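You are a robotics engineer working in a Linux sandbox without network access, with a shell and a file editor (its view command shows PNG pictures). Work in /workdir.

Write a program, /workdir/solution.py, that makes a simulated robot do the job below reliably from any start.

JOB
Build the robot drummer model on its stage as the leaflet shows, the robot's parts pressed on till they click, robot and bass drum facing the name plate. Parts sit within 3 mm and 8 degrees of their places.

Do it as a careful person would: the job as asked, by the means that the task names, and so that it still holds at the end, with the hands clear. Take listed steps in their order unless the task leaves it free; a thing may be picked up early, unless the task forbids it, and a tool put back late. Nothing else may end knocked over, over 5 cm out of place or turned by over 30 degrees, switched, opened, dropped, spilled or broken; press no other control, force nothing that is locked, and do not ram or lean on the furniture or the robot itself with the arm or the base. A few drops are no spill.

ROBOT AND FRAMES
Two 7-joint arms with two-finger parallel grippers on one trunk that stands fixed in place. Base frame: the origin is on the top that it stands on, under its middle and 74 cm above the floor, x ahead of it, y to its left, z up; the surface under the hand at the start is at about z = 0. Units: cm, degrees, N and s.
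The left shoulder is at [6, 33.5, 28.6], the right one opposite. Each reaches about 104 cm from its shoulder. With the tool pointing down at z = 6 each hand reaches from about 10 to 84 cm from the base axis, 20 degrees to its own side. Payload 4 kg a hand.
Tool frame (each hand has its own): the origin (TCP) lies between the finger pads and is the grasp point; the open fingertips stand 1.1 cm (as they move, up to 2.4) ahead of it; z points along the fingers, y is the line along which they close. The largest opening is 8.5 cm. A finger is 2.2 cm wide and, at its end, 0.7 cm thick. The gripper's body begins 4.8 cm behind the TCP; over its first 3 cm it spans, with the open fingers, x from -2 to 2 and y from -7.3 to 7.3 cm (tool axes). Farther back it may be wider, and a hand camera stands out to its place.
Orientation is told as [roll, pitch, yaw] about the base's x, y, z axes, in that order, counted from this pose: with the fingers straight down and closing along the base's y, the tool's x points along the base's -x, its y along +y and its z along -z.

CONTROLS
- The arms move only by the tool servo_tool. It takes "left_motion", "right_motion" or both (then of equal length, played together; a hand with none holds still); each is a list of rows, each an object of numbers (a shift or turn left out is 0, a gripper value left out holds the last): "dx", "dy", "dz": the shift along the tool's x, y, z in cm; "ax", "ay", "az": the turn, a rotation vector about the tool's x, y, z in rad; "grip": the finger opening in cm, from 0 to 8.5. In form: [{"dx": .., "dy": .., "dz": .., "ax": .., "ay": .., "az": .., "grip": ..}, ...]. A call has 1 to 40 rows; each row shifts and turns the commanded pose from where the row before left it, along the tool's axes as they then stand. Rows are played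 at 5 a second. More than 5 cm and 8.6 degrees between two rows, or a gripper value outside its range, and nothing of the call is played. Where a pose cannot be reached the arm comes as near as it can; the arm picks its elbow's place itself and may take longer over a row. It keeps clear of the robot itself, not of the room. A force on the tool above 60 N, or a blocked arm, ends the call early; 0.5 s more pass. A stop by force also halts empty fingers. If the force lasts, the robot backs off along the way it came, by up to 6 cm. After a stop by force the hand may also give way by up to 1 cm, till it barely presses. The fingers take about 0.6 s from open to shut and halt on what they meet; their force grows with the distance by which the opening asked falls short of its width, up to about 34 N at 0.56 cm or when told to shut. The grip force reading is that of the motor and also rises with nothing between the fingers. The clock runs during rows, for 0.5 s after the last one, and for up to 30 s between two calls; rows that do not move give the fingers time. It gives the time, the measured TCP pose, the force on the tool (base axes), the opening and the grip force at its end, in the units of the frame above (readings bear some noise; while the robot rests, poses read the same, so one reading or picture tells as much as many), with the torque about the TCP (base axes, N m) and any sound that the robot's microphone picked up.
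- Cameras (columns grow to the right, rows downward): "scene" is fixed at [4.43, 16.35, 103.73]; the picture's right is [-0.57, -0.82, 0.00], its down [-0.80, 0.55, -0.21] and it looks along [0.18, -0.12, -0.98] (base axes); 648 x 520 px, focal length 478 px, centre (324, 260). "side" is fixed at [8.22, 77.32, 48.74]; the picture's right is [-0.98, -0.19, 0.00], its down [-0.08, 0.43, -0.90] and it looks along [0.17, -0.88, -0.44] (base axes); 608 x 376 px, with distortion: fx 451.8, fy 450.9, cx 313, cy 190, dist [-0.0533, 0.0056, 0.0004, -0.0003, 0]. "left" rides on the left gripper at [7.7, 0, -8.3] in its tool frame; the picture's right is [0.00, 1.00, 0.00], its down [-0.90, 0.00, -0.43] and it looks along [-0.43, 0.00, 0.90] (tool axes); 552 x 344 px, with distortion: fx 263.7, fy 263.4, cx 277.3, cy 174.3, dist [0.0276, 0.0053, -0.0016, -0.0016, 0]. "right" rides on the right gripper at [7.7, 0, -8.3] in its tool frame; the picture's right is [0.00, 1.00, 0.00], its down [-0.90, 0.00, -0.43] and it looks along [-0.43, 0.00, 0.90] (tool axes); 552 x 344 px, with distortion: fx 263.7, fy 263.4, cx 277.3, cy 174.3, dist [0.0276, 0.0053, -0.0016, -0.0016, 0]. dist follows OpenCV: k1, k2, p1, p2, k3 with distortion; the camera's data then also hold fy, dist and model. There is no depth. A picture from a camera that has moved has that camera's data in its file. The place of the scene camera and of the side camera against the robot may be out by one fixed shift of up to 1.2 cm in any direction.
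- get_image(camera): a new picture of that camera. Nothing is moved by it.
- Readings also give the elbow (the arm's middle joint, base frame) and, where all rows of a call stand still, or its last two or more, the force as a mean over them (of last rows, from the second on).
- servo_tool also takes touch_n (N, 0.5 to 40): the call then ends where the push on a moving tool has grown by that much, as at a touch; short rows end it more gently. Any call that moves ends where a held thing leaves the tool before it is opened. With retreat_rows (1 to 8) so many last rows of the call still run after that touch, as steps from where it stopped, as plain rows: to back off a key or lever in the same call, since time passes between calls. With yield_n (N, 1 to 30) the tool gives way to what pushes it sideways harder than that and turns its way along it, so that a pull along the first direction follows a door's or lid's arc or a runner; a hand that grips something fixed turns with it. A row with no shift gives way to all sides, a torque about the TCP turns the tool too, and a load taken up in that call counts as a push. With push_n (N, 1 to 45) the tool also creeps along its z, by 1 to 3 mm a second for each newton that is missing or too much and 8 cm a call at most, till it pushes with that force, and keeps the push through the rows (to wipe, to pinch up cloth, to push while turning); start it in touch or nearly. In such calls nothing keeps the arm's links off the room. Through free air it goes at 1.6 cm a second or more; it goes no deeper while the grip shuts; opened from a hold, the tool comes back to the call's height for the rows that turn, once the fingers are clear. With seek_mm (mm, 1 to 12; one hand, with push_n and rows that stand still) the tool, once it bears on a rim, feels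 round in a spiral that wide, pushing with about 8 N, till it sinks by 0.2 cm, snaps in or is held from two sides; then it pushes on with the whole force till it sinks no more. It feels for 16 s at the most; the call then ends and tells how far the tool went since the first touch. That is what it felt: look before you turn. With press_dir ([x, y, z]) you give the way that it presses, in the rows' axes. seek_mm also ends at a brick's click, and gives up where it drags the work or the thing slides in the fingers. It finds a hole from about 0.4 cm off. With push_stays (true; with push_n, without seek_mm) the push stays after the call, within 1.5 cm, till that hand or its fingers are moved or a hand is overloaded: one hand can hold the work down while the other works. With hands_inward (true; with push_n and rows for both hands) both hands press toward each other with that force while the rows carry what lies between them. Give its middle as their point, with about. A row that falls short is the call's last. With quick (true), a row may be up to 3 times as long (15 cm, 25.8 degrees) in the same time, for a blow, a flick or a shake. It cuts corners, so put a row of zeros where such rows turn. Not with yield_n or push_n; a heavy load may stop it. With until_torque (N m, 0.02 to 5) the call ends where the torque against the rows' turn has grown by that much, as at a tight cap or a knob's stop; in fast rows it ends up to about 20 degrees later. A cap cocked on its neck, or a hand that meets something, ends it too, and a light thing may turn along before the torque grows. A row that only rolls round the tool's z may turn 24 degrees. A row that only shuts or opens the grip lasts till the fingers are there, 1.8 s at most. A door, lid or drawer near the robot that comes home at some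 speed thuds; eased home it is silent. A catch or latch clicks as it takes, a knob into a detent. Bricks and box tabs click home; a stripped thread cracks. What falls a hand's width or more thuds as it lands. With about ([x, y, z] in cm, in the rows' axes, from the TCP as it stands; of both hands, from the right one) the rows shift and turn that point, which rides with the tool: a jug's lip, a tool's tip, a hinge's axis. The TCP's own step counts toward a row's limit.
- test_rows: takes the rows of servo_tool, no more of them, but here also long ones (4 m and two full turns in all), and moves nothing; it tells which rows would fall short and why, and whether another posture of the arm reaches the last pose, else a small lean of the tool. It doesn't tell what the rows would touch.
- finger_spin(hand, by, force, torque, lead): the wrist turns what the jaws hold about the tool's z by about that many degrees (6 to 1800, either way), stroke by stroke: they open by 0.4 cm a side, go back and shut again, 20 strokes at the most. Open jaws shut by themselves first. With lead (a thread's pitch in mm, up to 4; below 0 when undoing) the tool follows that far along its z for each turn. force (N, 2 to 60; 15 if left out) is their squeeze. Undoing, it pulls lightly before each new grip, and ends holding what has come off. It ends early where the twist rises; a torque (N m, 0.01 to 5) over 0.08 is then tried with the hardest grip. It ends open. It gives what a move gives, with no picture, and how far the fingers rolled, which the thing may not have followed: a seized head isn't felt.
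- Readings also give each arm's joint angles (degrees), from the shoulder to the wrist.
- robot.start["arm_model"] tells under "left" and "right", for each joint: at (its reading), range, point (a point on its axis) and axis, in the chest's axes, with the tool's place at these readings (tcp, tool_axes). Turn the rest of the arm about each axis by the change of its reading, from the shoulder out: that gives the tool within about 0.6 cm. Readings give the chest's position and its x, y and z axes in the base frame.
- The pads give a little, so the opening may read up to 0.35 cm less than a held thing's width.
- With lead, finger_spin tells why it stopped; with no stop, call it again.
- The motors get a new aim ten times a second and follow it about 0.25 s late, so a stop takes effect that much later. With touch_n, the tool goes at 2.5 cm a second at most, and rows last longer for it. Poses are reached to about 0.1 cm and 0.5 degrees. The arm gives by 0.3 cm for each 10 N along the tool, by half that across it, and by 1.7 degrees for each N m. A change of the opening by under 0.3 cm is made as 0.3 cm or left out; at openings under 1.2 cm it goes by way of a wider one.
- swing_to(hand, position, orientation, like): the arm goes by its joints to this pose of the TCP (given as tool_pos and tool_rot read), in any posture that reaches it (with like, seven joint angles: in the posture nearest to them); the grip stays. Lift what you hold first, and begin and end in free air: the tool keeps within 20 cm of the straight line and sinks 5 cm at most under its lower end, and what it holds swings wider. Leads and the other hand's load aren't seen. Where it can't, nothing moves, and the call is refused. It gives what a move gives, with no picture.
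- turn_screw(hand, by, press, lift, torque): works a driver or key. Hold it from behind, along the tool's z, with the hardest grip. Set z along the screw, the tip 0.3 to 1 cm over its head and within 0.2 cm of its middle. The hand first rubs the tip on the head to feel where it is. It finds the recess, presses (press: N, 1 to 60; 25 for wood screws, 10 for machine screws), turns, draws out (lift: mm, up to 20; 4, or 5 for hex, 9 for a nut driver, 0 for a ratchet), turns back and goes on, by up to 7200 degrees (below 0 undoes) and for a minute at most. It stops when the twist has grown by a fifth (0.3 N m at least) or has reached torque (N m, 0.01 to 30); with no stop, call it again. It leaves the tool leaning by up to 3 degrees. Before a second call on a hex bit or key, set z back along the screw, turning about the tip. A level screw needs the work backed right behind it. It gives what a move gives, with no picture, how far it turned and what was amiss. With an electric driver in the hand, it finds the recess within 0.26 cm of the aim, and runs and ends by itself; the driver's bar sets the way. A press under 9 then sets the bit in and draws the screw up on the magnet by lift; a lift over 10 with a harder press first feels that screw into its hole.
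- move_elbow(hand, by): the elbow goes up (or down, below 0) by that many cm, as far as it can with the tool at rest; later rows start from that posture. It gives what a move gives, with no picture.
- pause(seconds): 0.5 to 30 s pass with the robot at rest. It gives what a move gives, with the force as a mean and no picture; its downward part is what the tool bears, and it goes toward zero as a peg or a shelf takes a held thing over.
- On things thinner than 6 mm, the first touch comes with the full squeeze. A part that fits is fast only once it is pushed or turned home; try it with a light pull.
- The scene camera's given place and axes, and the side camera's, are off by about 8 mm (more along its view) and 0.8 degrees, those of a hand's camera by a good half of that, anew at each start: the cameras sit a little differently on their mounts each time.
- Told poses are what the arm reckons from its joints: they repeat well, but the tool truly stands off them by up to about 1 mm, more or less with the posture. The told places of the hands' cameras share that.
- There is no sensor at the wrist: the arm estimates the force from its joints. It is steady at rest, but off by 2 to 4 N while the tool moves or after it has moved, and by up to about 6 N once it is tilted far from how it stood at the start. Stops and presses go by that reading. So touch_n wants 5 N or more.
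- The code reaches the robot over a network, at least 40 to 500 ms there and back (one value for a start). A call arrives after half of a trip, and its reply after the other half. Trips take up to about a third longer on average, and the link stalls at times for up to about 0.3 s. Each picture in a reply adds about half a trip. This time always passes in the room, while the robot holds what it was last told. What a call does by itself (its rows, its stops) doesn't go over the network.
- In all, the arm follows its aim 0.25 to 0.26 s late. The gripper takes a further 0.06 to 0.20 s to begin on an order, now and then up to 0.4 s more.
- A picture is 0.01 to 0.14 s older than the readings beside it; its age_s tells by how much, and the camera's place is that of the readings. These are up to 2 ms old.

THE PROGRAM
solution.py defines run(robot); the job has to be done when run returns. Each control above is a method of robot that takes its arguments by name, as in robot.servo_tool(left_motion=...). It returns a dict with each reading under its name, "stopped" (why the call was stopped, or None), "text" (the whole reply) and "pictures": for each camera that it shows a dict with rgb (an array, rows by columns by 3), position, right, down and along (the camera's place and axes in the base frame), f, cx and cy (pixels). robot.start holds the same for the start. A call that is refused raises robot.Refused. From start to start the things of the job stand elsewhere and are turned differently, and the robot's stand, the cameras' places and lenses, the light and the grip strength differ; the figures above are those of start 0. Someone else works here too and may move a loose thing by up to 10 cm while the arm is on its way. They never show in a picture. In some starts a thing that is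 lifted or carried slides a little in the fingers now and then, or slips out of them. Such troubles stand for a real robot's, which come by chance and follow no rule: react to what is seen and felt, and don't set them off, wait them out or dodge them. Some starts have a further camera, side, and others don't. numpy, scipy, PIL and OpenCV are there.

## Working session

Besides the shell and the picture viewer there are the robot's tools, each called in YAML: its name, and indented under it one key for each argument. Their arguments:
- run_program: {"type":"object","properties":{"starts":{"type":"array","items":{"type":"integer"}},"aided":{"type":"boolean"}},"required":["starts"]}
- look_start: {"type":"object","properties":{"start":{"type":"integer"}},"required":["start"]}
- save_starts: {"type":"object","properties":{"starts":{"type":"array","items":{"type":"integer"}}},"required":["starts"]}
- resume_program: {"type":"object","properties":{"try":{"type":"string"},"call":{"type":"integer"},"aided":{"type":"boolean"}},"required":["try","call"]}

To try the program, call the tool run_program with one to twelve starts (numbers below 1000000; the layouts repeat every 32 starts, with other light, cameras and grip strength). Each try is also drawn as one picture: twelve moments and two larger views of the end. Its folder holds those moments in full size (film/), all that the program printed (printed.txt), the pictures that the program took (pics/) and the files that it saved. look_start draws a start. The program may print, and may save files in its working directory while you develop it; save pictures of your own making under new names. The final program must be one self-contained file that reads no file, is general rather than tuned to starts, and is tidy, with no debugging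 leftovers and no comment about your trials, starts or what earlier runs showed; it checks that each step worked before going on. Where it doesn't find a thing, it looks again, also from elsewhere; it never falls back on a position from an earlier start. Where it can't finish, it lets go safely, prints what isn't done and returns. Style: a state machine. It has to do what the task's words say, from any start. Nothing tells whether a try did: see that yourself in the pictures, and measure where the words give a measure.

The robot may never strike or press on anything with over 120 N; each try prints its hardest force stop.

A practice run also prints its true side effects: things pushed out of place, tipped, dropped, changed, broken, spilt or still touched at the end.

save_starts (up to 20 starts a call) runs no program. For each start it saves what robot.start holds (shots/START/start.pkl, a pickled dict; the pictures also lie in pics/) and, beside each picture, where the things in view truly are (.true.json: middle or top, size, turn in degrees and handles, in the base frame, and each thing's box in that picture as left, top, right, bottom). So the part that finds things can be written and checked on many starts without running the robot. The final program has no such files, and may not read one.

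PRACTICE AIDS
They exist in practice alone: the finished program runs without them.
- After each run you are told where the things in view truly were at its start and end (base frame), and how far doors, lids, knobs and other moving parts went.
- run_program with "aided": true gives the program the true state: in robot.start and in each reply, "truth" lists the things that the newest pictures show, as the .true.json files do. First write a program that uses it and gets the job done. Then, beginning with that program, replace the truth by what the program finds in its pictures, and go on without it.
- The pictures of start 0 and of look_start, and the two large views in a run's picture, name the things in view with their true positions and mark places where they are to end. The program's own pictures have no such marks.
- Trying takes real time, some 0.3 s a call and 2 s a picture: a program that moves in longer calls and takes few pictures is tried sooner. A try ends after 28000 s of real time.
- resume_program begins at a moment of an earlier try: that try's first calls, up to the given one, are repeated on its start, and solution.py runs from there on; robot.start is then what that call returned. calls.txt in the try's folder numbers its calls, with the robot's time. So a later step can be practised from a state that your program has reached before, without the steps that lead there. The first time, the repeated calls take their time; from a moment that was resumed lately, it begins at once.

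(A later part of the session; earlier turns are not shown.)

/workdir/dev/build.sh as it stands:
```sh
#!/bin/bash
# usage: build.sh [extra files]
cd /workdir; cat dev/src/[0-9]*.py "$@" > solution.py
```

```bash
cd /workdir; cp solution.py tmp/solution_029_logger.py; dev/build.sh; wc solution.py; sed -n 1,420p solution.py
```

```text
  2085  13066 111460 solution.py
"""Builds the robot drummer model on its stage.

The hand cameras find the parts by fitting solid models of them to the pictures. A state machine takes
the parts in the leaflet's order: it picks each up, passes it to the other hand if it lies awkwardly,
lines it up over its peg, seats it and checks the result. Units are cm, N and s; poses are 4 x 4 matrices.
"""
import contextlib
import enum
import functools
import itertools

import cv2
import numpy as np
from scipy import ndimage
from scipy.spatial import ConvexHull
from scipy.spatial.transform import Rotation

# ---------------------------------------------------------------------------------------------- poses

EYE = np.eye(4)
X, Y, Z = np.eye(3)
inverse = np.linalg.inv


class Setback(Exception):
    """A step did not come off as planned."""


def length(vectors):
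    return np.linalg.norm(vectors, axis=-1)


def unit(vectors):
    return np.asarray(vectors, float) / np.maximum(length(vectors), 1e-9)[..., None]


def pose(position=(0, 0, 0), rotation=np.eye(3)):
    """A pose, or a stack of poses, from positions and rotation matrices."""
    result = np.zeros(np.broadcast_shapes(np.shape(position)[:-1], np.shape(rotation)[:-2]) + (4, 4))
    result[..., :3, :3], result[..., :3, 3], result[..., 3, 3] = rotation, position, 1
    return result


def shift(x=0, y=0, z=0):
    return pose((x, y, z))


def spin(vectors):
    """Rotation matrices for rotation vectors in radians."""
    return Rotation.from_rotvec(np.reshape(vectors, (-1, 3))).as_matrix().reshape(np.shape(vectors) + (3,))


def turn(axis, degrees):
    return pose(rotation=spin(np.multiply.outer(np.radians(degrees), axis)))


def from_motion(motion):
    """The pose for a shift and a rotation vector, six numbers in all."""
    return pose(motion[..., :3], spin(motion[..., 3:]))


def to_motion(frame):
    return np.concatenate([frame[..., :3, 3], Rotation.from_matrix(frame[..., :3, :3]).as_rotvec()], -1)


def axes(z, x_hint):
    """The rotation with this z axis whose x axis is nearest to the hint."""
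    z = unit(z)
    y = unit(np.cross(z, x_hint))
    return np.stack(np.broadcast_arrays(np.cross(y, z), y, z), -1)


def carry(frames, points):
    """The points (n x 3) as moved by a pose or by each pose of a stack."""
    return points @ np.swapaxes(frames[..., :3, :3], -1, -2) + frames[..., None, :3, 3]


def angle(a, b):
    """Degrees between unit vectors."""
    return np.degrees(np.arccos(np.clip(np.sum(a * b, -1), -1, 1)))


def all_round(count):
    """Evenly spread directions."""
    z = (2 * np.arange(count) + 1) / count - 1
    azimuth = np.arange(count) * np.pi * (3 - 5 ** 0.5)
    return np.c_[np.sqrt(1 - z * z) * np.cos(azimuth), np.sqrt(1 - z * z) * np.sin(azimuth), z]


# --------------------------------------------------------------------------------------------- solids

GREEN, BROWN, BLUE, RED, YELLOW, CREAM, GREY, DARK, STEEL, SHINE, PANEL = range(11)
PIXEL = 1 / 264  # about the angle that a hand camera's pixel spans
SIGHT_LINES = all_round(200)
CUBE_TURNS = pose(rotation=Rotation.create_group('O').as_matrix())


class Piece:
    """A convex solid of one colour: the hull of its points, and a coarser hull for distances and rays."""

    def __init__(self, colour, points, corners=None):
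        self.colour = colour
        self.points = np.asarray(points, float)
        self.corners = self.points if corners is None else np.asarray(corners, float)
        normals = unit(np.unique(ConvexHull(self.corners).equations[:, :3].round(4) + 0.0, axis=0))
        self.planes = np.c_[normals, -(self.points @ normals.T).max(0)]
        self.face_axes = axes(-normals, (0.6, 0.64, 0.48))


def block(colour, x, y, z, rounding=0.0, place=EYE):
    """A box between the given bounds."""
    corners = np.array(list(itertools.product(x, y, z)), float)
    points = corners
    if rounding:
        bulge = unit([c for c in itertools.product(range(4), repeat=3) if sum(c) == 3]) - 1
        points = (corners[:, None] + np.sign(corners - corners.mean(0))[:, None] * rounding * bulge).reshape(-1, 3)
    return Piece(colour, carry(place, points), carry(place, corners))


def rod(colour, start, end, radius, end_radius=None):
    """A cylinder or a cone between two points."""
    a = np.arange(36) * np.pi / 18
    ring = np.c_[np.cos(a), np.sin(a)] @ axes(np.subtract(end, start), (0.6, 0.64, 0.48))[:, :2].T
    points = np.vstack([start + radius * ring, end + (end_radius or radius) * ring])
    return Piece(colour, points, points[::3])


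def disc(colour, radius, z, top_radius=None, at=(0, 0)):
    """An upright cylinder or cone between two heights."""
    return rod(colour, (*at, z[0]), (*at, z[1]), radius, top_radius)


def mirrored(*pieces, flip=(-1, 1, 1)):
    return [*pieces, *(Piece(p.colour, p.points * flip, p.corners * flip) for p in pieces)]


class Shape:
    """A union of pieces."""

    def __init__(self, *pieces):
        self.pieces = pieces
        self.colours = np.array([p.colour for p in pieces])
        self.planes = np.vstack([p.planes for p in pieces]).astype(np.float32)
        bounds = np.cumsum([0] + [len(p.planes) for p in pieces])
        self.spans = [slice(a, b) for a, b in zip(bounds, bounds[1:])]
        self.corners = np.vstack([p.corners for p in pieces])
        self.centre = (self.corners.min(0) + self.corners.max(0)) / 2
        self.radius = length(self.corners - self.centre).max()

    def distances(self, points):
        """The least distance from each piece to each point (pieces x points), below zero inside."""
        heights = self.planes[:, :3] @ np.float32(points).reshape(-1, 3).T
        heights += self.planes[:, 3:]
        return np.array([heights[span].max(0) for span in self.spans])

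    def distance(self, points):
        flat = points.reshape(-1, 3)
        chunks = [self.distances(flat[i:i + 4000]).min(0) for i in range(0, max(len(flat), 1), 4000)]
        return np.concatenate(chunks).reshape(points.shape[:-1])

    def hits(self, origins, rays, margin=0.0):
        """How far along each ray each piece, grown by the margin, begins (pieces x rays); inf for a miss."""
        heights = self.planes[:, :3] @ np.float32(origins).reshape(-1, 3).T + self.planes[:, 3:] - margin
        slopes = self.planes[:, :3] @ np.float32(rays).T + 1e-9
        reach = -heights / slopes
        ins, outs = np.where(slopes < 0, reach, -np.inf), np.where(slopes < 0, np.inf, reach)
        enter = np.array([ins[span].max(0) for span in self.spans])
        leave = np.array([outs[span].min(0) for span in self.spans])
        return np.where((enter < leave) & (enter > 0), enter, np.inf)

    def contour(self, eye):
        """Points on the edges that an eye sees: places, outward normals, their pieces and the colours beside them."""
        points, tangents, owners = [np.zeros((0, 3))], [np.zeros((0, 3))], [np.zeros(0, int)]
        for index, piece in enumerate(self.pieces):
            heights = piece.planes @ np.r_[eye, 1]
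            if heights.max() < 0.5:
                continue
            local = (piece.points - eye) @ piece.face_axes[heights.argmax()]
            ring = piece.points[cv2.convexHull(np.float32(local[:, :2] / local[:, 2:]), returnPoints=False)[:, 0]]
            sides = np.roll(ring, -1, 0) - ring
            sight = ring + sides / 2 - eye
            spans = length(np.cross(sides, sight)) / length(sight) ** 2 / PIXEL
            ends = np.cumsum(spans)
            marks = np.arange(1.3, ends[-1], max(2.5, ends[-1] / 240))
            side = np.searchsorted(ends, marks)
            points.append(ring[side] + sides[side] * (1 - (ends[side] - marks) / spans[side])[:, None])
            tangents.append(sides[side])
            owners.append(np.full(len(side), index))
        points, tangents, owners = (np.concatenate(values) for values in (points, tangents, owners))
        reach, rays = length(points - eye), unit(points - eye)
        normals = unit(np.cross(tangents, rays))
        front, beside = (self.hits(eye, rays + pixels * PIXEL * normals) for pixels in (0, 1.5))
        front[owners, np.arange(len(owners))] = beside[owners, np.arange(len(owners))] = np.inf
        outside = np.where(np.isfinite(beside.min(0)), self.colours[beside.argmin(0)], -1)
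        keep = (front.min(0) > reach - 0.06) & (self.colours[owners] != outside)
        return points[keep], normals[keep], owners[keep], outside[keep]

    def sketches(self):
        """For each of the lines of sight: short strokes along the contour, as pairs of points, and its length."""
        strokes, lengths = [], []
        for line in SIGHT_LINES:
            points, normals = self.contour(self.centre + 25 * line)[:2]
            chosen = np.int32(np.arange(48) * 0.618034 % 1 * len(points))
            strokes.append(np.stack([points[chosen], points[chosen] + 0.2 * np.cross(normals[chosen], line)], 1))
            lengths.append(len(points) * 2.5 * PIXEL * 25)
        return np.float32(strokes), np.float32(lengths)

    def skin(self):
        """Points spread evenly over the outside: places, normals, piece numbers and the area of each."""
        hulls = [ConvexHull(p.points) for p in self.pieces]
        faces = np.vstack([h.points[h.simplices] for h in hulls])
        normals = np.vstack([h.equations[:, :3] for h in hulls])
        owners = np.repeat(np.arange(len(hulls)), [len(h.simplices) for h in hulls])
        areas = np.cumsum(length(np.cross(faces[:, 1] - faces[:, 0], faces[:, 2] - faces[:, 0])) / 2)
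        count = 3000
        chosen = np.searchsorted(areas, (np.arange(count) + 0.5) * areas[-1] / count)
        points = np.einsum('ij,ijk->ik', np.random.default_rng(0).dirichlet(np.ones(3), count), faces[chosen])
        lifted = points + 0.06 * normals[chosen]
        is_on_top = self.hits(lifted, -normals[chosen]).argmin(0) == owners[chosen]
        outside = np.flatnonzero((self.distance(lifted) > 0) & is_on_top)
        kept, apart = [outside[0]], np.inf
        while len(kept) < 260:
            apart = np.minimum(apart, length(points[outside] - points[kept[-1]]))
            kept.append(outside[apart.argmax()])
        return points[kept], normals[chosen[kept]], owners[chosen[kept]], areas[-1] * len(outside) / count / len(kept)

    def exposure(self):
        """The area that each point of the skin shows to each of the lines of sight."""
        points, normals, _, area = self.skin
        is_bare = [self.hits(points + 20 * line, -line[None]).min(0) > 19.9 for line in SIGHT_LINES]
        return np.float32(area * np.maximum(SIGHT_LINES @ normals.T, 0) * is_bare)

    def probes(self):
        """The points that stand for the shape in checks for collisions."""
        tips = [p.points[np.unique((p.points @ all_round(14).T).argmax(0))] for p in self.pieces]
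        tips = np.vstack(tips)
        return np.vstack([self.skin[0][:140], tips[self.distance(tips) > -0.05]]).astype(np.float32)

    def tips(self):
        """The outermost points."""
        points = np.vstack([p.points for p in self.pieces])
        return np.float32(points[np.unique((points @ all_round(70).T).argmax(0))])

    def gap(self, other, frames):
        """The room between this shape and another at each of its poses in this shape's frame."""
        gaps = self.distance(carry(frames, other.centre[None]))[:, 0] - other.radius
        near = gaps < 3
        if near.any():
            gaps[near] = self.distance(carry(np.float32(frames[near]), other.probes)).min(1)
        return gaps


def gap_between(shape, frames, other, other_frames):
    """The room between two shapes; the finer one is probed against the coarser one."""
    if shape.radius < other.radius:
        return other.gap(shape, inverse(other_frames) @ frames)
    return shape.gap(other, inverse(frames) @ other_frames)


# --------------------------------------------------------------------------------------------- models

OPEN = 8.5
SPARE = 1.5  # how much wider than a part the fingers open to take it


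def fingertip_reach(width):
    """How far the fingertips stand ahead of the TCP at this opening."""
    return np.sqrt(5.75 ** 2 - (width / 2 - 0.57) ** 2) - 3.3


def gripper(width):
    return gripper_shape(round(min(float(width), OPEN), 1))


@functools.cache
def gripper_shape(width):
    def prism(half, *outline):
        return Piece(DARK, [(x, y, z) for x in (-half, half) for y, z in outline])

    y, z, shut = width / 2, fingertip_reach(width), 1 - width / OPEN
    knuckle = (6.8 - 0.65 * shut ** 2, -8.7 + 2.5 * shut)
    finger = (block(DARK, (-1.1, 1.1), (y, y + 0.8), (z - 3.75, z)),
              prism(0.8, (y + 0.7, z - 0.5), (y + 1.3, z - 0.9), (y + 1.4, z - 4), (y + 0.7, z - 4)),
              prism(1.35, (y + 0.2, z - 3.8), (y + 1.4, z - 3.1), (y + 3.1, z - 4.7), (y + 3.1, z - 5.6),
                    (y + 0.2, z - 5)),
              prism(1.95, (y + 0.15, z - 4.1), (y + 1.2, z - 3.8), (y + 1.5, z - 4.7), (2.2, -8), (0.7, -7.6)),
              prism(1.3, (y + 3.15, z - 5), knuckle, (knuckle[0] - 0.3, knuckle[1] - 0.7), (3, -9.2), (y + 1, z - 5)))
    return Shape(*mirrored(*finger, flip=(1, -1, 1)),
                 block(DARK, (-2, 2), (-3.7, 3.7), (-8, -6.3)),
                 disc(DARK, 3.9, (-16, -7.8)),
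                 block(DARK, (-5.4, -3), (-1.5, 1.5), (-12.5, -8.5)),
                 block(DARK, (3, 9.8), (-2, 2), (-12.5, -7.6)),
                 block(GREY, (0, 7.5), (-4.6, 4.6), (-18, -14.5)))


def drum(radius, bottom, top, *foot):
    return Shape(disc(RED, radius - 0.09, (bottom + 0.24, top - 0.2)),
                 disc(STEEL, radius, (bottom, bottom + 0.24)),
                 disc(STEEL, radius, (top - 0.2, top)),
                 disc(RED, radius - 0.12, (bottom - 0.002, bottom)),
                 disc(SHINE, radius, (top, top + 0.002)),
                 disc(CREAM, radius - 0.11, (top + 0.002, top + 0.004)), *foot)


def pedestal(radius):
    return disc(STEEL, radius, (0, 1.1)), disc(SHINE, radius, (1.1, 1.102))


def cymbal(radius):
    return Shape(disc(YELLOW, radius, (0.08, 0.35), 1.04),
                 disc(YELLOW, 1.04, (0.35, 0.8), 0.65),
                 disc(YELLOW, 0.65, (0.8, 1.6)))


def hoop(colour, radius, y):
    return rod(colour, (0, y[0], 3.9), (0, y[1], 3.9), radius)


def square_peg(x, y, z):
    return block(STEEL, (x - 0.25, x + 0.25), (y - 0.25, y + 0.25), (z, z + PEG))


def round_peg(x, y, z):
    return disc(STEEL, 0.24, (z, z + PEG), at=(x, y))


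# A part's origin is the mouth of its socket, its z is up and its front faces -y.
PEG = 0.9
LEGS = Shape(block(BLUE, (-1.8, 1.8), (-1.2, 1.2), (3.4, 4.6), 0.22),
             square_peg(0, 0, 4.6),
             block(DARK, (-1.2, 1.2), (-1.2, 1.2), (0, 1.2), 0.15),
             disc(DARK, 1.7, (2.8, 3.45)),
             disc(STEEL, 0.4, (1.2, 2.8)),
             *mirrored(block(BLUE, (0.55, 1.75), (-3.6, -1.2), (3.4, 4.5), 0.27),
                       block(STEEL, (0.65, 1.55), (-3.57, -2.6), (0.7, 3.5), 0.2),
                       block(YELLOW, (0.45, 1.85), (-4.6, -2.4), (0, 0.8), 0.24)))
TORSO = Shape(block(BLUE, (-2, 2), (-1.4, 1.4), (0, 4), 0.32),
              block(PANEL, (-1.3, 1.3), (-1.43, -1.4), (1.2, 3.1)),
              disc(DARK, 0.8, (4, 4.4)),
              square_peg(0, 0, 4.4),
              *mirrored(block(DARK, (2, 3.9), (-0.7, 0.7), (2, 2.4), 0.08), square_peg(3.2, 0, 2.4)))
ARM = Shape(block(BLUE, (-0.75, 0.75), (-0.75, 0.75), (0, 1.55), 0.26),
            block(STEEL, (-0.45, 0.45), (-2.2, -0.75), (0, 1.05), 0.2),
            block(BLUE, (-0.6, 0.6), (-3.4, -2.2), (0, 1.25), 0.28),
            block(YELLOW, (-0.5, 0.5), (-4.28, -3.4), (0, 1.18), 0.27),
            rod(BROWN, (0, -3.85, 0.85), (0, -5.8, 2.8), 0.15))
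HEAD = Shape(block(BLUE, (-1.4, 1.4), (-1.3, 1.3), (0, 2.45), 0.31),
             block(PANEL, (-1.1, 1.1), (-1.33, -1.3), (0.4, 1.9)),
             *mirrored(rod(DARK, (1.4, 0, 1.2), (1.88, 0, 1.2), 0.79),
                       rod(YELLOW, (0.55, -1.33, 1.35), (0.55, -1.36, 1.35), 0.3),
                       rod(DARK, (1.76, 0, 1.7), (1.55, 0, 2.46), 0.15),
                       rod(DARK, (1.55, 0, 2.46), (0.87, 0, 2.8), 0.15),
                       rod(DARK, (0.87, 0, 2.8), (0, 0, 2.89), 0.15)))
SNARE = drum(2.2, 3.6, 4.88, *pedestal(1.5), disc(STEEL, 0.24, (1.1, 3.6)))
FLOOR_TOM = drum(2.3, 1.2, 5.2, disc(STEEL, 1.5, (0, 1.2)))
LARGE_TOM = drum(2, 1.1, 3.5, disc(STEEL, 1, (0, 1.1)))
SMALL_TOM = drum(1.5, 1.1, 2.7, disc(STEEL, 1, (0, 1.1)))
BASS = Shape(block(DARK, (-2, 2), (-1.8, 1.8), (0, 1.1), 0.17),
             hoop(RED, 2.7, (-1.73, 1.73)), hoop(RED, 2.68, (2, 2.002)),
             hoop(STEEL, 2.78, (-2, -1.73)), hoop(STEEL, 2.78, (1.73, 2)),
             hoop(CREAM, 2.68, (-2.002, -2)), hoop(DARK, 1.17, (-2.004, -2.002)), hoop(YELLOW, 0.39, (-2.006, -2.004)),
             disc(STEEL, 0.25, (6.6, 7.4)),
             block(STEEL, (-3.2, 3.2), (-0.55, 0.55), (7.4, 7.8)),
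             *mirrored(round_peg(2.6, 0, 7.8)))
STAND = Shape(*pedestal(1.39), disc(STEEL, 0.24, (1.1, 10.75)),
              disc(DARK, 0.58, (4.5, 6.5)), disc(DARK, 0.7, (9.4, 9.9)))
STAGE_MARKS = Shape(block(YELLOW, (-3.55, 3.55), (-9.51, -9.5), (0.25, 1.25)),
                    square_peg(0, 5.8, 1.6), square_peg(0, -5.2, 1.6),
                    *mirrored(round_peg(6.6, 2.8, 1.6), round_peg(9.8, -5.2, 1.6)))
STAGE_SLAB = Shape(block(DARK, (-12.5, 12.5), (-9.5, 9.5), (0, 1.6), 0.45))
STAGE_FLOOR = Shape(*STAGE_SLAB.pieces,
                    block(BROWN, (-11.8, 11.8), (-8.8, 8.8), (1.6, 1.602)),
                    *mirrored(block(CREAM, (10.89, 11.11), (-8.11, 8.11), (1.602, 1.604))),
                    *mirrored(block(CREAM, (-11.11, 11.11), (7.89, 8.11), (1.602, 1.604)), flip=(1, -1, 1)))
STAGE = Shape(*STAGE_FLOOR.pieces, *STAGE_MARKS.pieces)
BOARD_TOP = 0.9
BOARD = Shape(block(GREEN, (-15.5, 15.5), (-39, 39), (0, BOARD_TOP)), block(GREY, (-60, 60), (-90, 90), (-4, 0)))
# Counted from the leaflet's foot and the board's middle line: the wall, the things at the table's ends, the rack.
FURNITURE = Shape(block(GREY, (20, 26), (-90, 90), (0, 90)),
                  block(CREAM, (-33, 0), (47.6, 80), (0, 9.2)), block(CREAM, (-34.5, 19), (-85, -47.6), (0, 4)))
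RACK = Shape(Piece(BROWN, block(BROWN, (-14.7, 20), (-55, 55), (66.8, 100), 0.1).points))
LEAFLET_PLANE = turn(Y, -62.5)
LEAFLET, LEAFLET_FACE = (Shape(block(CREAM, (0, 29.7), (-21, 21), (-depth, 0), place=LEAFLET_PLANE))
                         for depth in (4, 0.05))
TRUNK = Shape(disc(GREY, 4.8, (0, 9)), block(DARK, (-10, 6.5), (-3, 3), (9, 13.5)),
              rod(DARK, (0, 0, 10), (-6, 0, 90), 3),
              *mirrored(disc(GREY, 4.8, (0, 33), at=(6, 33.3)), flip=(1, -1, 1)))


# ------------------------------------------------------------------------------------------------ kit

SEEN = 0.22  # the share of its edges that shows a thing to be there


class Kind:
    """A sort of part: its shape, the colours that give it away and the places where it can be gripped.

    A grip is a point, the line along which the fingers close, the width there and a cost. The robot's parts
    click, and have a crown: the height of the spot over the socket that can be pressed. Chrome blurs edges,
    so a smaller share of them counts as seen on parts that have much of it.
    """

    def __init__(self, shape, key, grips, is_round=False, crown=None, seen=SEEN):
        self.shape, self.key, self.grips = shape, key, grips
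        self.is_round, self.crown, self.seen = is_round, crown, seen
        self.spins = turn(Z, np.arange(0, 360, 20) if is_round else [0])

    def guess(self, frame, shifts, leans, parent=None, start=None):
        return Guess(frame, shifts, (leans, leans, 0.1 if self.is_round else max(leans, 2.5)), parent, start)

    def alike(self, frame, other, degrees=30):
        """Whether two poses show the part turned the same way."""
        return (angle(frame[:3, :3].T, other[:3, :3].T)[2 * self.is_round:] < degrees).all()
```

```bash
cd /workdir; sed -n 420,880p solution.py
```

```text
    def keyed(self):
        """The points of the skin that have the key colours."""
        points, _, owners, _ = self.shape.skin
        return points[np.isin(self.shape.colours[owners], self.key)]

    def twins(self):
        """The turns about its main body that may leave a part looking much the same."""
        heart = (self.keyed.min(0) + self.keyed.max(0)) / 2
        turns = turn(X, [0, 90, 180]) if self.is_round else CUBE_TURNS
        return pose(heart) @ turns @ pose(-heart)

    def grasps(self):
        """The tool poses, in the part's frame, from which the fingers can close on it; their widths and costs."""
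        found = []
        bites = (1.3, 0.8, 0.4, 0.1) if self.is_round else (1.3, 0.8, 0.4, 0.1, -0.2)
        for (centre, across, width, cost), bite in itertools.product(self.grips, bites):
            first = axes(X if across is Z else -Z, np.cross(across, X if across is Z else -Z))
            tools = pose(centre) @ turn(across, np.arange(0, 181, 15) if self.is_round else np.arange(0, 360, 10))
            tools = (tools @ pose(rotation=first) @ shift(z=bite - fingertip_reach(width)))[:, None] @ turn(Z, [0, 180])
            tools = tools.reshape(-1, 4, 4)
            for spare, back, need in ((0.3, 0, 0.04), *((SPARE, back, 0.2) for back in (0, 1.5, 3, 5))):
                tools = tools[gripper(width + spare).gap(self.shape, inverse(tools @ shift(z=-back))) > need]
            touching = gripper(width - 0.3).gap(self.shape, inverse(tools)) < -0.1
            found += [(tool, width, cost + 0.7 / (bite + 0.35)) for tool in tools[touching]]
        return tuple(np.array(column) for column in zip(*found))


class Thing:
    """Something in the room, with its pose if that is known, and the berth that the hands give it."""

    def __init__(self, name, shape, place=None, berth=0.15):
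        self.name, self.shape, self.pose, self.berth = name, shape, place, berth

    @property
    def centre(self):
        return carry(self.pose, self.shape.centre[None])[0]


class Part(Thing):
    """A part of the model, its seat on its parent, and how far it has got."""

    def __init__(self, name, kind, parent, seat):
        super().__init__(name, kind.shape)
        self.kind, self.parent, self.offset = kind, parent, shift(*seat)
        self.pictures = []  # those that show it where it now lies
        self.certain = False  # whether they leave no doubt which way round it lies
        self.seated = self.clicked = self.done = False
        self.tries = self.fumbles = 0

    @property
    def seat(self):
        """Where the part belongs; a round part keeps the turn that it has."""
        seat = self.parent.pose @ self.offset
        if self.kind.is_round and self.pose is not None:
            heading = np.cross(self.pose[:3, 1], self.pose[:3, 2] + 1.01 * seat[:3, 2])
            return pose(seat[:3, 3], axes(seat[:3, 2], heading))
        return seat

    @property
    def misfit(self):
        """How far the part is from its seat: sideways and upward in cm, and in degrees."""
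        error = to_motion(inverse(self.seat) @ self.pose)
        return length(error[:2]), error[2], np.degrees(length(error[3:]))

    @property
    def in_place(self):
        """Whether its middle is where it belongs; a part that is still to be pressed home may stand a little proud."""
        *sideways, height = carry(inverse(self.seat), self.centre[None])[0] - self.shape.centre
        proud = 0.5 if self.kind.crown and not self.clicked else 0
        return length([*sideways, max(height - proud, -height, 0)]) < 0.3 and self.misfit[2] < 7

    def crosses(self, twin):
        """Whether this part and one of the same kind would pass each other on the ways to their seats."""
        return (self.centre - twin.centre)[1] * (self.seat - twin.seat)[1, 3] < 0

    def trade(self, twin):
        """Swaps places with a part of the same kind."""
        for name in ('pose', 'pictures', 'certain'):
            mine = getattr(self, name)
            setattr(self, name, getattr(twin, name))
            setattr(twin, name, mine)


def drum_kind(shape, radius, bottom, top, foot):
    grips = [((0, 0, (bottom + top) / 2), X, 2 * radius, 0), ((0, 0, top - 0.5), X, 2 * radius, 0.5),
             ((0, 0, -0.2), X, 2 * foot, 1)]
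    return Kind(shape, (RED, CREAM), grips, is_round=True, seen=0.2)


def cymbal_kind(radius):
    return Kind(cymbal(radius), (YELLOW,), [((0, 0, 1.25), X, 1.3, 0), ((0, 0, 0.1), X, 2 * radius, 8)], is_round=True)


LEGS_KIND = Kind(LEGS, (BLUE,), [((0, 0, 4), X, 3.6, 0), ((0, -2.4, 3.95), X, 3.5, 3), ((0, 0, 0.6), X, 2.4, 4),
                                 ((0, -1.2, 3.95), Y, 4.8, 3), ((0, -2.9, 2.25), Z, 4.5, 3)], crown=5.5)
TORSO_KIND = Kind(TORSO, (BLUE,), [((0, 0, 2.9), Y, 2.85, 0), ((0, 0, 1.1), Y, 2.85, 1), ((0, 0, 0.5), X, 4, 2),
                                   ((2.2, 0, 2), Z, 4, 3), ((-2.2, 0, 2), Z, 4, 3)], crown=5.3)
ARM_KIND = Kind(ARM, (BLUE,), [((0, -2.9, 0.65), X, 1.2, 0), ((0, 0.3, 0.78), Z, 1.55, 1), ((0, 0.3, 0.78), X, 1.5, 2),
                               ((0, -2.2, 0.63), Z, 1.25, 2)], crown=1.55)
HEAD_KIND = Kind(HEAD, (BLUE,), [((0, 0, 1.3), Y, 2.65, 0), ((0, 0, 1.2), X, 3.8, 0.5)], crown=2.5)
BASS_KIND = Kind(BASS, (RED, CREAM), [((0, 0, 5.1), Y, 4, 0), ((0, 0, 3.9), X, 5.6, 2)])
STAND_KIND = Kind(STAND, (DARK,), [((0, 0, 9.65), X, 1.4, 2), ((0, 0, 5.5), X, 1.2, 0), ((0, 0, 4.8), X, 1.2, 0.7),
                                   ((0, 0, 0.6), X, 2.8, 1)], is_round=True, seen=0.16)


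def kit(stage):
    """The parts in the leaflet's order."""
    legs = Part('legs', LEGS_KIND, stage, (0, 5.8, 1.6))
    torso = Part('torso', TORSO_KIND, legs, (0, 0, 4.6))
    bass = Part('bass drum', BASS_KIND, stage, (0, -5.2, 1.6))
    large_stand = Part("large cymbal's stand", STAND_KIND, stage, (-9.8, -5.2, 1.6))
    small_stand = Part("small cymbal's stand", STAND_KIND, stage, (9.8, -5.2, 1.6))
    return [legs,
            torso,
            Part('right arm', ARM_KIND, torso, (-3.2, 0, 2.4)),
            Part('left arm', ARM_KIND, torso, (3.2, 0, 2.4)),
            Part('head', HEAD_KIND, torso, (0, 0, 4.4)),
            Part('snare drum', drum_kind(SNARE, 2.2, 3.6, 4.9, 1.5), stage, (6.6, 2.8, 1.6)),
            Part('floor tom', drum_kind(FLOOR_TOM, 2.3, 1.2, 5.2, 1.5), stage, (-6.6, 2.8, 1.6)),
            bass,
            Part('large tom', drum_kind(LARGE_TOM, 2, 1.1, 3.5, 1), bass, (-2.6, 0, 7.8)),
            Part('small tom', drum_kind(SMALL_TOM, 1.5, 1.1, 2.7, 1), bass, (2.6, 0, 7.8)),
            large_stand,
            small_stand,
            Part('large cymbal', cymbal_kind(2.9), large_stand, (0, 0, 9.8)),
            Part('small cymbal', cymbal_kind(2.1), small_stand, (0, 0, 9.8))]


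# ------------------------------------------------------------------------------------------- pictures

# Per colour class: log red/green, log blue/green and log brightness against the board, and their spreads.
PALETTE = np.array([[-0.45, -0.25, 0.0, 0.09, 0.06, 0.4],
                    [0.2, -0.25, 0.1, 0.07, 0.07, 0.3],
                    [-0.5, 0.25, 0.0, 0.2, 0.1, 0.45],
                    [0.95, -0.05, -0.3, 0.3, 0.12, 0.45],
                    [0.28, -0.9, 0.3, 0.12, 0.35, 0.45],
                    [0.04, -0.12, 0.7, 0.04, 0.05, 0.2],
                    [0.0, -0.01, 0.3, 0.05, 0.05, 0.35],
                    [0.0, 0.0, -0.7, 0.09, 0.08, 0.35]])
# How often a piece of each colour shows as each class.
SHOWS_AS = np.vstack([0.84 * np.eye(8) + 0.02, [0.14, 0.06, 0.02, 0.03, 0.02, 0.15, 0.43, 0.15],
                      [0.05, 0.02, 0.02, 0.02, 0.02, 0.25, 0.52, 0.1],
                      [0.2, 0.08, 0.04, 0.01, 0.3, 0.02, 0.03, 0.32]])
CONTRASTS = np.float32([[0.2, 1, -0.5], [0.25, -1, -0.5], [0.15, 0, 1]])


def camera_pose(data):
    rotation = Rotation.from_matrix(np.array([data['right'], data['down'], data['along']]).T)
    return pose(data['position'], rotation.as_matrix())


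def tones(rgb):
    red, green, blue = np.moveaxis(np.log(np.float32(rgb) + 10), -1, 0)
    return np.stack([red - green, blue - green, np.log(np.float32(rgb).mean(-1) + 10)], -1)


class Picture:
    """A picture from a hand camera, freed of distortion, with the grippers that may hide things in it."""

    def __init__(self, hand, data, screens):
        self.hand, self.screens = hand, screens
        self.told = camera_pose(data)
        self.focal, self.middle = data['f'], np.array([data['cx'], data['cy']])
        self.size = np.array(data['rgb'].shape[1::-1])
        lens = np.array([[data['f'], 0, data['cx']], [0, data.get('fy', data['f']), data['cy']], [0, 0, 1]])
        ideal = np.array([[data['f'], 0, data['cx']], [0, data['f'], data['cy']], [0, 0, 1]])
        distortion = np.array(data.get('dist', [0.0] * 5))
        maps = cv2.initUndistortRectifyMap(lens, distortion, None, ideal, self.size, cv2.CV_32FC1)
        self.rgb = cv2.remap(np.uint8(data['rgb']), *maps, cv2.INTER_CUBIC, borderMode=cv2.BORDER_REPLICATE)

    @property
    def camera(self):
        return self.told @ self.hand.mount

    def project(self, points, camera=None):
        """Pixels of the points, and whether they are in the picture."""
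        camera = self.camera if camera is None else camera
        local = (points - camera[:3, 3]) @ camera[:3, :3]
        pixels = self.focal * local[..., :2] / np.maximum(local[..., 2:], 0.1) + self.middle
        return pixels, (local[..., 2] > 3) & ((pixels > 6) & (pixels < self.size - 7)).all(-1)

    def classes(self):
        """The chance of each colour class at each pixel, in 255ths. The board, if in view, sets the white balance."""
        tone = tones(cv2.GaussianBlur(self.rgb, (3, 3), 0.6))
        board = tone[(np.abs(tone[..., :2] - PALETTE[GREEN, :2]) < (0.2, 0.15)).all(-1)]
        if len(board) > 8000:
            self.hand.tint = np.median(board[:, :2], 0) - PALETTE[GREEN, :2]
        tone -= np.float32([*self.hand.tint, np.median((board if len(board) > 3000 else tone)[..., 2])])
        misfit = np.stack([((tone - row[:3]) ** 2) @ row[3:] ** -2 for row in np.float32(PALETTE)], -1)
        odds = (1 + misfit / 6) ** -4.5 / np.float32(PALETTE[:, 3:].prod(1))
        return np.uint8(255 * odds / odds.sum(-1, keepdims=True) + 0.5)

    def edges(self):
        """The strength of the edge at each pixel, as a complex number at twice the angle of the edge."""
        channels = np.float32(self.rgb) @ CONTRASTS
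        across, down = (ndimage.gaussian_filter(channels, (1, 1, 0), order=order) for order in ((0, 1, 0), (1, 0, 0)))
        power = np.sum(across ** 2 + down ** 2, -1)
        edges = np.stack([down ** 2 - across ** 2, -2 * across * down], -1).sum(-2) / (power + 5)[..., None]
        return (cv2.GaussianBlur(edges, None, 1.2) - 0.7 * cv2.GaussianBlur(edges, None, 8)).view(np.complex64).ravel()


def blocked(origin, points, solids, margin=0.1):
    """Which of the points are hidden from the origin by any of the solids (shape, pose)."""
    hidden = np.zeros(len(points), bool)
    reach, rays = length(points - origin), unit(points - origin)
    for shape, frame in solids:
        towards = carry(frame, shape.centre[None])[0] - origin
        along = rays @ towards
        near = ~hidden & (towards @ towards - along ** 2 < shape.radius ** 2) & (along - shape.radius < reach)
        if near.any():
            hits = shape.hits(carry(inverse(frame), origin[None]), rays[near] @ frame[:3, :3], margin).min(0)
            hidden[near] = hits < reach[near] - 0.3 - 3 * margin
    return hidden


def outline(picture, camera, shape, frame, solids):
    """Points on the visible edges of a shape: places, outward normals, their pieces and the colours beside them."""
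    points, normals, owners, outside = shape.contour(carry(inverse(frame), camera[None, :3, 3])[0])
    points, normals = carry(frame, points), normals @ frame[:3, :3].T
    keep = picture.project(points, camera)[1]
    keep[keep] = ~blocked(camera[:3, 3], points[keep], solids)
    return points[keep], normals[keep], owners[keep], outside[keep]


def find_edges(picture, pixels, normals, inside, outside, reach):
    """Searches along each normal for the edge between the two colours: offsets in pixels, and their weights."""
    steps = np.arange(-reach - 3, reach + 6.1, 0.5)
    grid = np.float32(pixels[:, None] + steps[:, None] * normals[:, None])
    profile = cv2.remap(np.float32(picture.rgb), grid, None, cv2.INTER_CUBIC, borderMode=cv2.BORDER_REPLICATE)
    slope = length(ndimage.gaussian_filter1d(profile @ CONTRASTS, 1.3, axis=1, order=1)) * 2
    column, row = np.clip(np.int32(grid + 0.5), 0, picture.size - 1).transpose(2, 0, 1)
    inner = SHOWS_AS[inside]
    outer = np.where(outside[:, None] < 0, (1 - inner) / 7, SHOWS_AS[outside])
    belongs = np.einsum('isk,ik->is', picture.classes[row, column] / 255, inner / (inner + outer))
    fall = ndimage.correlate1d(belongs, np.array([1, 1, 2, 2, 1, 0, -1, -2, -2, -1, -1]) / 7, axis=1)
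    beyond = ndimage.maximum_filter1d(belongs, 8, axis=1)[:, np.minimum(np.arange(len(steps)) + 9, len(steps) - 1)]
    fall *= 1 - beyond * (outside < 0)[:, None]
    peak = (slope >= np.roll(slope, 1, 1)) & (slope > np.roll(slope, -1, 1)) & (np.abs(steps) <= reach)
    merit = peak * slope / (slope + 6) * np.maximum(0.12 + fall, 0.01)
    best = np.clip((merit / (1 + (steps / reach) ** 2)).argmax(1), 1, len(steps) - 2)
    each = np.arange(len(best))
    before, at, after = (slope[each, best + k] for k in (-1, 0, 1))
    offsets = steps[best] + 0.25 * np.clip((before - after) / (before - 2 * at + after - 1e-6), -1, 1)
    return offsets, np.minimum(merit[each, best] * 2.5, 1)


class Guess:
    """A frame that the pictures are to settle, with how far (cm, degrees) it may be from its likeliest pose."""

    def __init__(self, likeliest, shifts, turns, parent=None, start=None):
        self.parent = parent
        self.first = inverse(parent.pose) @ likeliest if parent else likeliest
        self.spread = np.r_[np.ones(3) * shifts, np.ones(3) * np.radians(turns)]
        self.change = EYE if start is None else inverse(likeliest) @ start

    @property
    def pose(self):
        return (self.parent.pose if self.parent else EYE) @ self.first @ self.change


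def settle(models, pictures, solids, reaches=(6, 4, 3, 2), mounts=None):
    """Moves the guesses till the edges of the models (shape, guess, offset) lie on those in the pictures.

    Each picture's camera may give a little, the last one least; so may the mounts, given a guess for each hand.
    Returns, for each model and picture, the share of edge points that were found and their number.
    """
    wobbles = [Guess(EYE, 0.04 if picture is pictures[-1] else 0.08, 0.12) for picture in pictures]
    guesses = [guess for _, guess, _ in models] + wobbles + list((mounts or {}).values())
    columns = {guess: slice(6 * i, 6 * i + 6) for i, guess in enumerate(guesses)}
    firmness = np.concatenate([guess.spread for guess in guesses]) ** -2.0
    found, counts = np.zeros((2, len(models), len(pictures)))

    def lever(frame, points, pulls):
        pulls = pulls @ frame[:3, :3]
        return np.c_[pulls, np.cross(carry(inverse(frame), points), pulls)]

    for reach in reaches:
        rows, gaps, weights = [np.zeros((0, len(firmness)))], [[]], [[]]
        placed = [(shape, guess.pose @ offset) for shape, guess, offset in models]
        for (m, (shape, guess, _)), (p, picture) in itertools.product(enumerate(models), enumerate(pictures)):
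            camera = picture.camera @ (mounts[picture.hand].pose if mounts else EYE) @ wobbles[p].pose
            others = [*solids, *picture.screens, *placed[:m], *placed[m + 1:]]
            points, normals, owners, outside = outline(picture, camera, *placed[m], others)
            found[m, p], counts[m, p] = 0, len(points)
            if not len(points):
                continue
            flat = (normals @ camera[:3, :3])[:, :2]
            pixels = picture.project(points, camera)[0]
            offsets, weight = find_edges(picture, pixels, unit(flat), shape.colours[owners], outside, reach)
            pulls = normals * (picture.focal / ((points - camera[:3, 3]) @ camera[:3, 2]) / length(flat))[:, None]
            row = np.zeros((len(points), len(firmness)))
            for moved in filter(None, (guess, guess.parent)):
                row[:, columns[moved]] = lever(moved.pose, points, pulls)
            for moved in filter(None, (wobbles[p], mounts and mounts[picture.hand])):
                row[:, columns[moved]] = -lever(camera, points, pulls)
            rows.append(row), gaps.append(offsets), weights.append(weight)
            found[m, p] = np.mean(weight * (np.abs(offsets) < 1.2))
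        rows, gaps, weights = np.vstack(rows), np.concatenate(gaps), np.concatenate(weights)
        changes = np.concatenate([to_motion(guess.change) for guess in guesses])
        step, scale = np.zeros(len(firmness)), reach
        for _ in range(4):
            weighted = rows.T * weights / (1 + ((gaps - rows @ step) / scale) ** 2)
            step = np.linalg.solve(weighted @ rows + np.diag(firmness), weighted @ gaps - firmness * changes)
            scale = max(scale / 2, reach / 4)
        for guess, span in columns.items():
            guess.change = guess.change @ from_motion(step[span])
    return found, counts


def share(found, counts):
    """The share of all the edge points that were found; it is low where there were few to look for."""
    return np.sum(found * counts) / (np.sum(counts) + 30)


# --------------------------------------------------------------------------------------------- search


class Sight:
    """A picture set against the known solids: how far it sees, and how much each pixel speaks for each colour."""

    def __init__(self, picture, solids):
        self.picture, camera, size = picture, picture.camera, tuple(picture.size)
        self.eye = camera[:3, 3]
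        self.lens = np.c_[np.diag([picture.focal] * 2 + [0])[:, :2], (*picture.middle + 0.5, 1)] @ inverse(camera)[:3]
        coarse = cv2.resize(picture.classes, None, fx=0.25, fy=0.25, interpolation=cv2.INTER_AREA)
        rows, columns = np.mgrid[:coarse.shape[0], :coarse.shape[1]] * 4 + 1.5
        slopes = (np.c_[columns.ravel(), rows.ravel()] - picture.middle) / picture.focal
        rays = np.c_[slopes, np.ones(rows.size)] @ camera[:3, :3].T
        depth, known = np.full(len(rays), 500.0), np.zeros((len(rays), 8))
        for shape, frame in (*picture.screens, *solids):
            towards = carry(frame, shape.centre[None])[0] - self.eye
            near = np.flatnonzero(length(np.cross(rays, towards)) < (shape.radius + 0.2) * length(rays))
            hits = shape.hits(carry(inverse(frame), self.eye[None]), rays[near] @ frame[:3, :3])
            nearest = hits.min(0) < depth[near]
            depth[near[nearest]] = hits.min(0)[nearest]
            known[near[nearest]] = SHOWS_AS[shape.colours[hits.argmin(0)[nearest]]]
        ground = ndimage.gaussian_filter(np.float32(coarse), (10, 10, 0))
        ground[..., [BLUE, RED, YELLOW]] = 0
        ground = 0.84 * ground / (ground.sum(-1, keepdims=True) + 1) + 0.02
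        ground = np.maximum(ground, ndimage.maximum_filter(known.reshape(ground.shape), (3, 3, 1)))
        classes = np.float32(picture.classes)
        usual = np.einsum('ijk,ijk->ij', classes, cv2.resize(np.float32(ground), size))
        odds = classes @ np.float32(SHOWS_AS.T) / usual[..., None]
        self.evidence = np.int8(30 * np.log(odds)).reshape(-1, len(SHOWS_AS))
        depth = ndimage.minimum_filter(depth.reshape(rows.shape), 2)
        self.depth = np.float16(cv2.resize(depth, size, interpolation=cv2.INTER_NEAREST)).ravel()

    def spots(self, frames, points):
        """Where each point at each pose falls in the picture, the index of its pixel, and whether it is in sight."""
        width, height = self.picture.size.tolist()
        lenses = np.float32(self.lens @ frames)
        u, v, depth = np.moveaxis(lenses[..., :3] @ np.swapaxes(np.float32(points), -1, -2) + lenses[..., 3:], -2, 0)
        u, v = u / np.maximum(depth, 1), v / np.maximum(depth, 1)
        seen = (depth > 3) & (u > 0) & (u < width) & (v > 0) & (v < height)
        pixels = (np.int32(v) * width + np.int32(u)) * seen
        return (u, v), pixels, seen & (depth < self.depth[pixels] + np.float32(0.6))

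    def lookup(self, frames, points):
        return self.spots(frames, points)[1:]


def likeness(shape, frames, sights, count=260):
    """The evidence of colours and edges for the shape at each pose, judged from so many points."""
    points, colours = shape.skin[0][:count], shape.colours[shape.skin[2][:count]]
    strokes, lengths = shape.sketches
    strokes = strokes[:, :12 + count // 7]
    total = np.zeros(len(frames))
    for sight in sights:
        towards = np.einsum('ij,ijk->ik', sight.eye - frames[:, :3, 3], frames[:, :3, :3]) - shape.centre
        lines, nearness = (towards @ SIGHT_LINES.T).argmax(1), 20 / np.maximum(length(towards), 12)
        pixels, seen = sight.lookup(frames, points)
        evidence = shape.exposure[lines, :count] * seen * sight.evidence[pixels, colours]
        total += nearness ** 2 * 260 / 30 * evidence.mean(1)
        (u, v), pixels, seen = sight.spots(frames, strokes[lines].reshape(len(frames), -1, 3))
        slant = (u[:, 1::2] - u[:, ::2] - 1j * (v[:, 1::2] - v[:, ::2])) ** 2
        agreement = (sight.picture.edges[pixels[:, ::2]] * slant).real / (np.abs(slant) + 1e-6)
        total += nearness * lengths[lines] * ((agreement - 0.05) * seen[:, ::2]).mean(1)
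    return total


def facing(sights, point):
    """The nearest few of the sights that show a point."""
    showing = [sight for sight in sights if sight.lookup(EYE, point[None])[1][0]]
    return sorted(showing, key=lambda sight: length(sight.eye - point))[:7]


def climb(score, frames, pivot, shifts, turns, random, rounds=5, tries=16):
    """Improves each pose by ever smaller random moves about a pivot in its frame. Returns them, the best first."""
    spread = np.r_[np.ones(3) * shifts, np.ones(3) * np.radians(turns)]
    for shrink in 0.72 ** np.arange(rounds):
        moves = random.normal(size=(len(frames), tries, 6)) * shrink * spread
        moves *= random.random(moves.shape) < 0.6
        moves[:, 0] = 0
        trials = frames[:, None] @ pose(pivot) @ from_motion(moves) @ pose(-np.array(pivot))
        scores = score(trials.reshape(-1, 4, 4)).reshape(len(frames), tries)
        frames, scores = trials[np.arange(len(frames)), scores.argmax(1)], scores.max(1)
    return frames[np.argsort(-scores)], -np.sort(-scores)


def find_sheet(sights, colours, x, y, plane, starts, random):
    """Slides a rectangle of these colours, given in a plane of its frame, to where the pictures show it.

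    Returns its pose and how well the colours inside and just outside it agree, from -1 to 1.
    """
    grid = random.uniform((x[0] - 3, y[0] - 3, 0), (x[1] + 3, y[1] + 3, 0), (700, 3))
    signs = np.where((grid[:, 0] > x[0]) & (grid[:, 0] < x[1]) & (grid[:, 1] > y[0]) & (grid[:, 1] < y[1]), 1, -1)
    points = carry(plane, grid)
    shares = [sight.picture.classes[..., colours].sum(-1, dtype=np.int16).ravel() for sight in sights]

    def score(frames):
        total = views = 0
        for sight, share in zip(sights, shares):
            pixels, seen = sight.lookup(frames, points)
            total = total + (share[pixels] / np.float32(128) - 1) * seen
            views = views + seen
        return total / (views + 0.3) @ signs / len(signs)

    starts = starts[np.argsort(-score(starts))[:5]]
    frames, scores = climb(score, starts, (0, 0, 0), (2.5, 2.5, 0), (0, 0, 6), random, rounds=9)
    return frames[0], scores[0]


def blobs(sights, keys, solids):
    """For each key, a tuple of colours: the places that show those colours from all sides, the surest first."""
    grid = np.moveaxis(np.mgrid[-5:64:0.6, -54:54:0.6, 0.5:10:0.6], 0, -1)
    points = grid.reshape(-1, 3)
    total, views = np.zeros((len(keys), len(points)), np.float32), np.zeros(len(points), np.float32)
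    for sight in sights:
        pixels, seen = sight.lookup(EYE, points)
        views += seen
        for row, key in zip(total, keys):
            row += sight.evidence[:, key].max(1)[pixels] * seen
    found = {}
    for row, key in zip(total / 30 / (views + 1), keys):
        hot = np.flatnonzero((row > 0.7) & (views > 1))
        for shape, frame in solids:
            hot = hot[shape.distance(carry(inverse(frame), points[hot])) > 0.35]
        solid = np.zeros_like(row)
        solid[hot] = row[hot]
        hot = hot[np.argsort(-(ndimage.uniform_filter(solid.reshape(grid.shape[:3]), 3).ravel() + solid)[hot])]
        found[key] = apart(points[hot], 16)
    return found


def apart(points, count):
    """The first few of the points that are not over one another."""
    kept = []
    while len(points) and len(kept) < count:
        kept.append(points[0])
        points = points[length(points[:, :2] - points[0, :2]) > 3]
    return kept


# ----------------------------------------------------------------------------------------------- arms

TOOL_DOWN = np.diag([-1.0, 1.0, -1.0])
```

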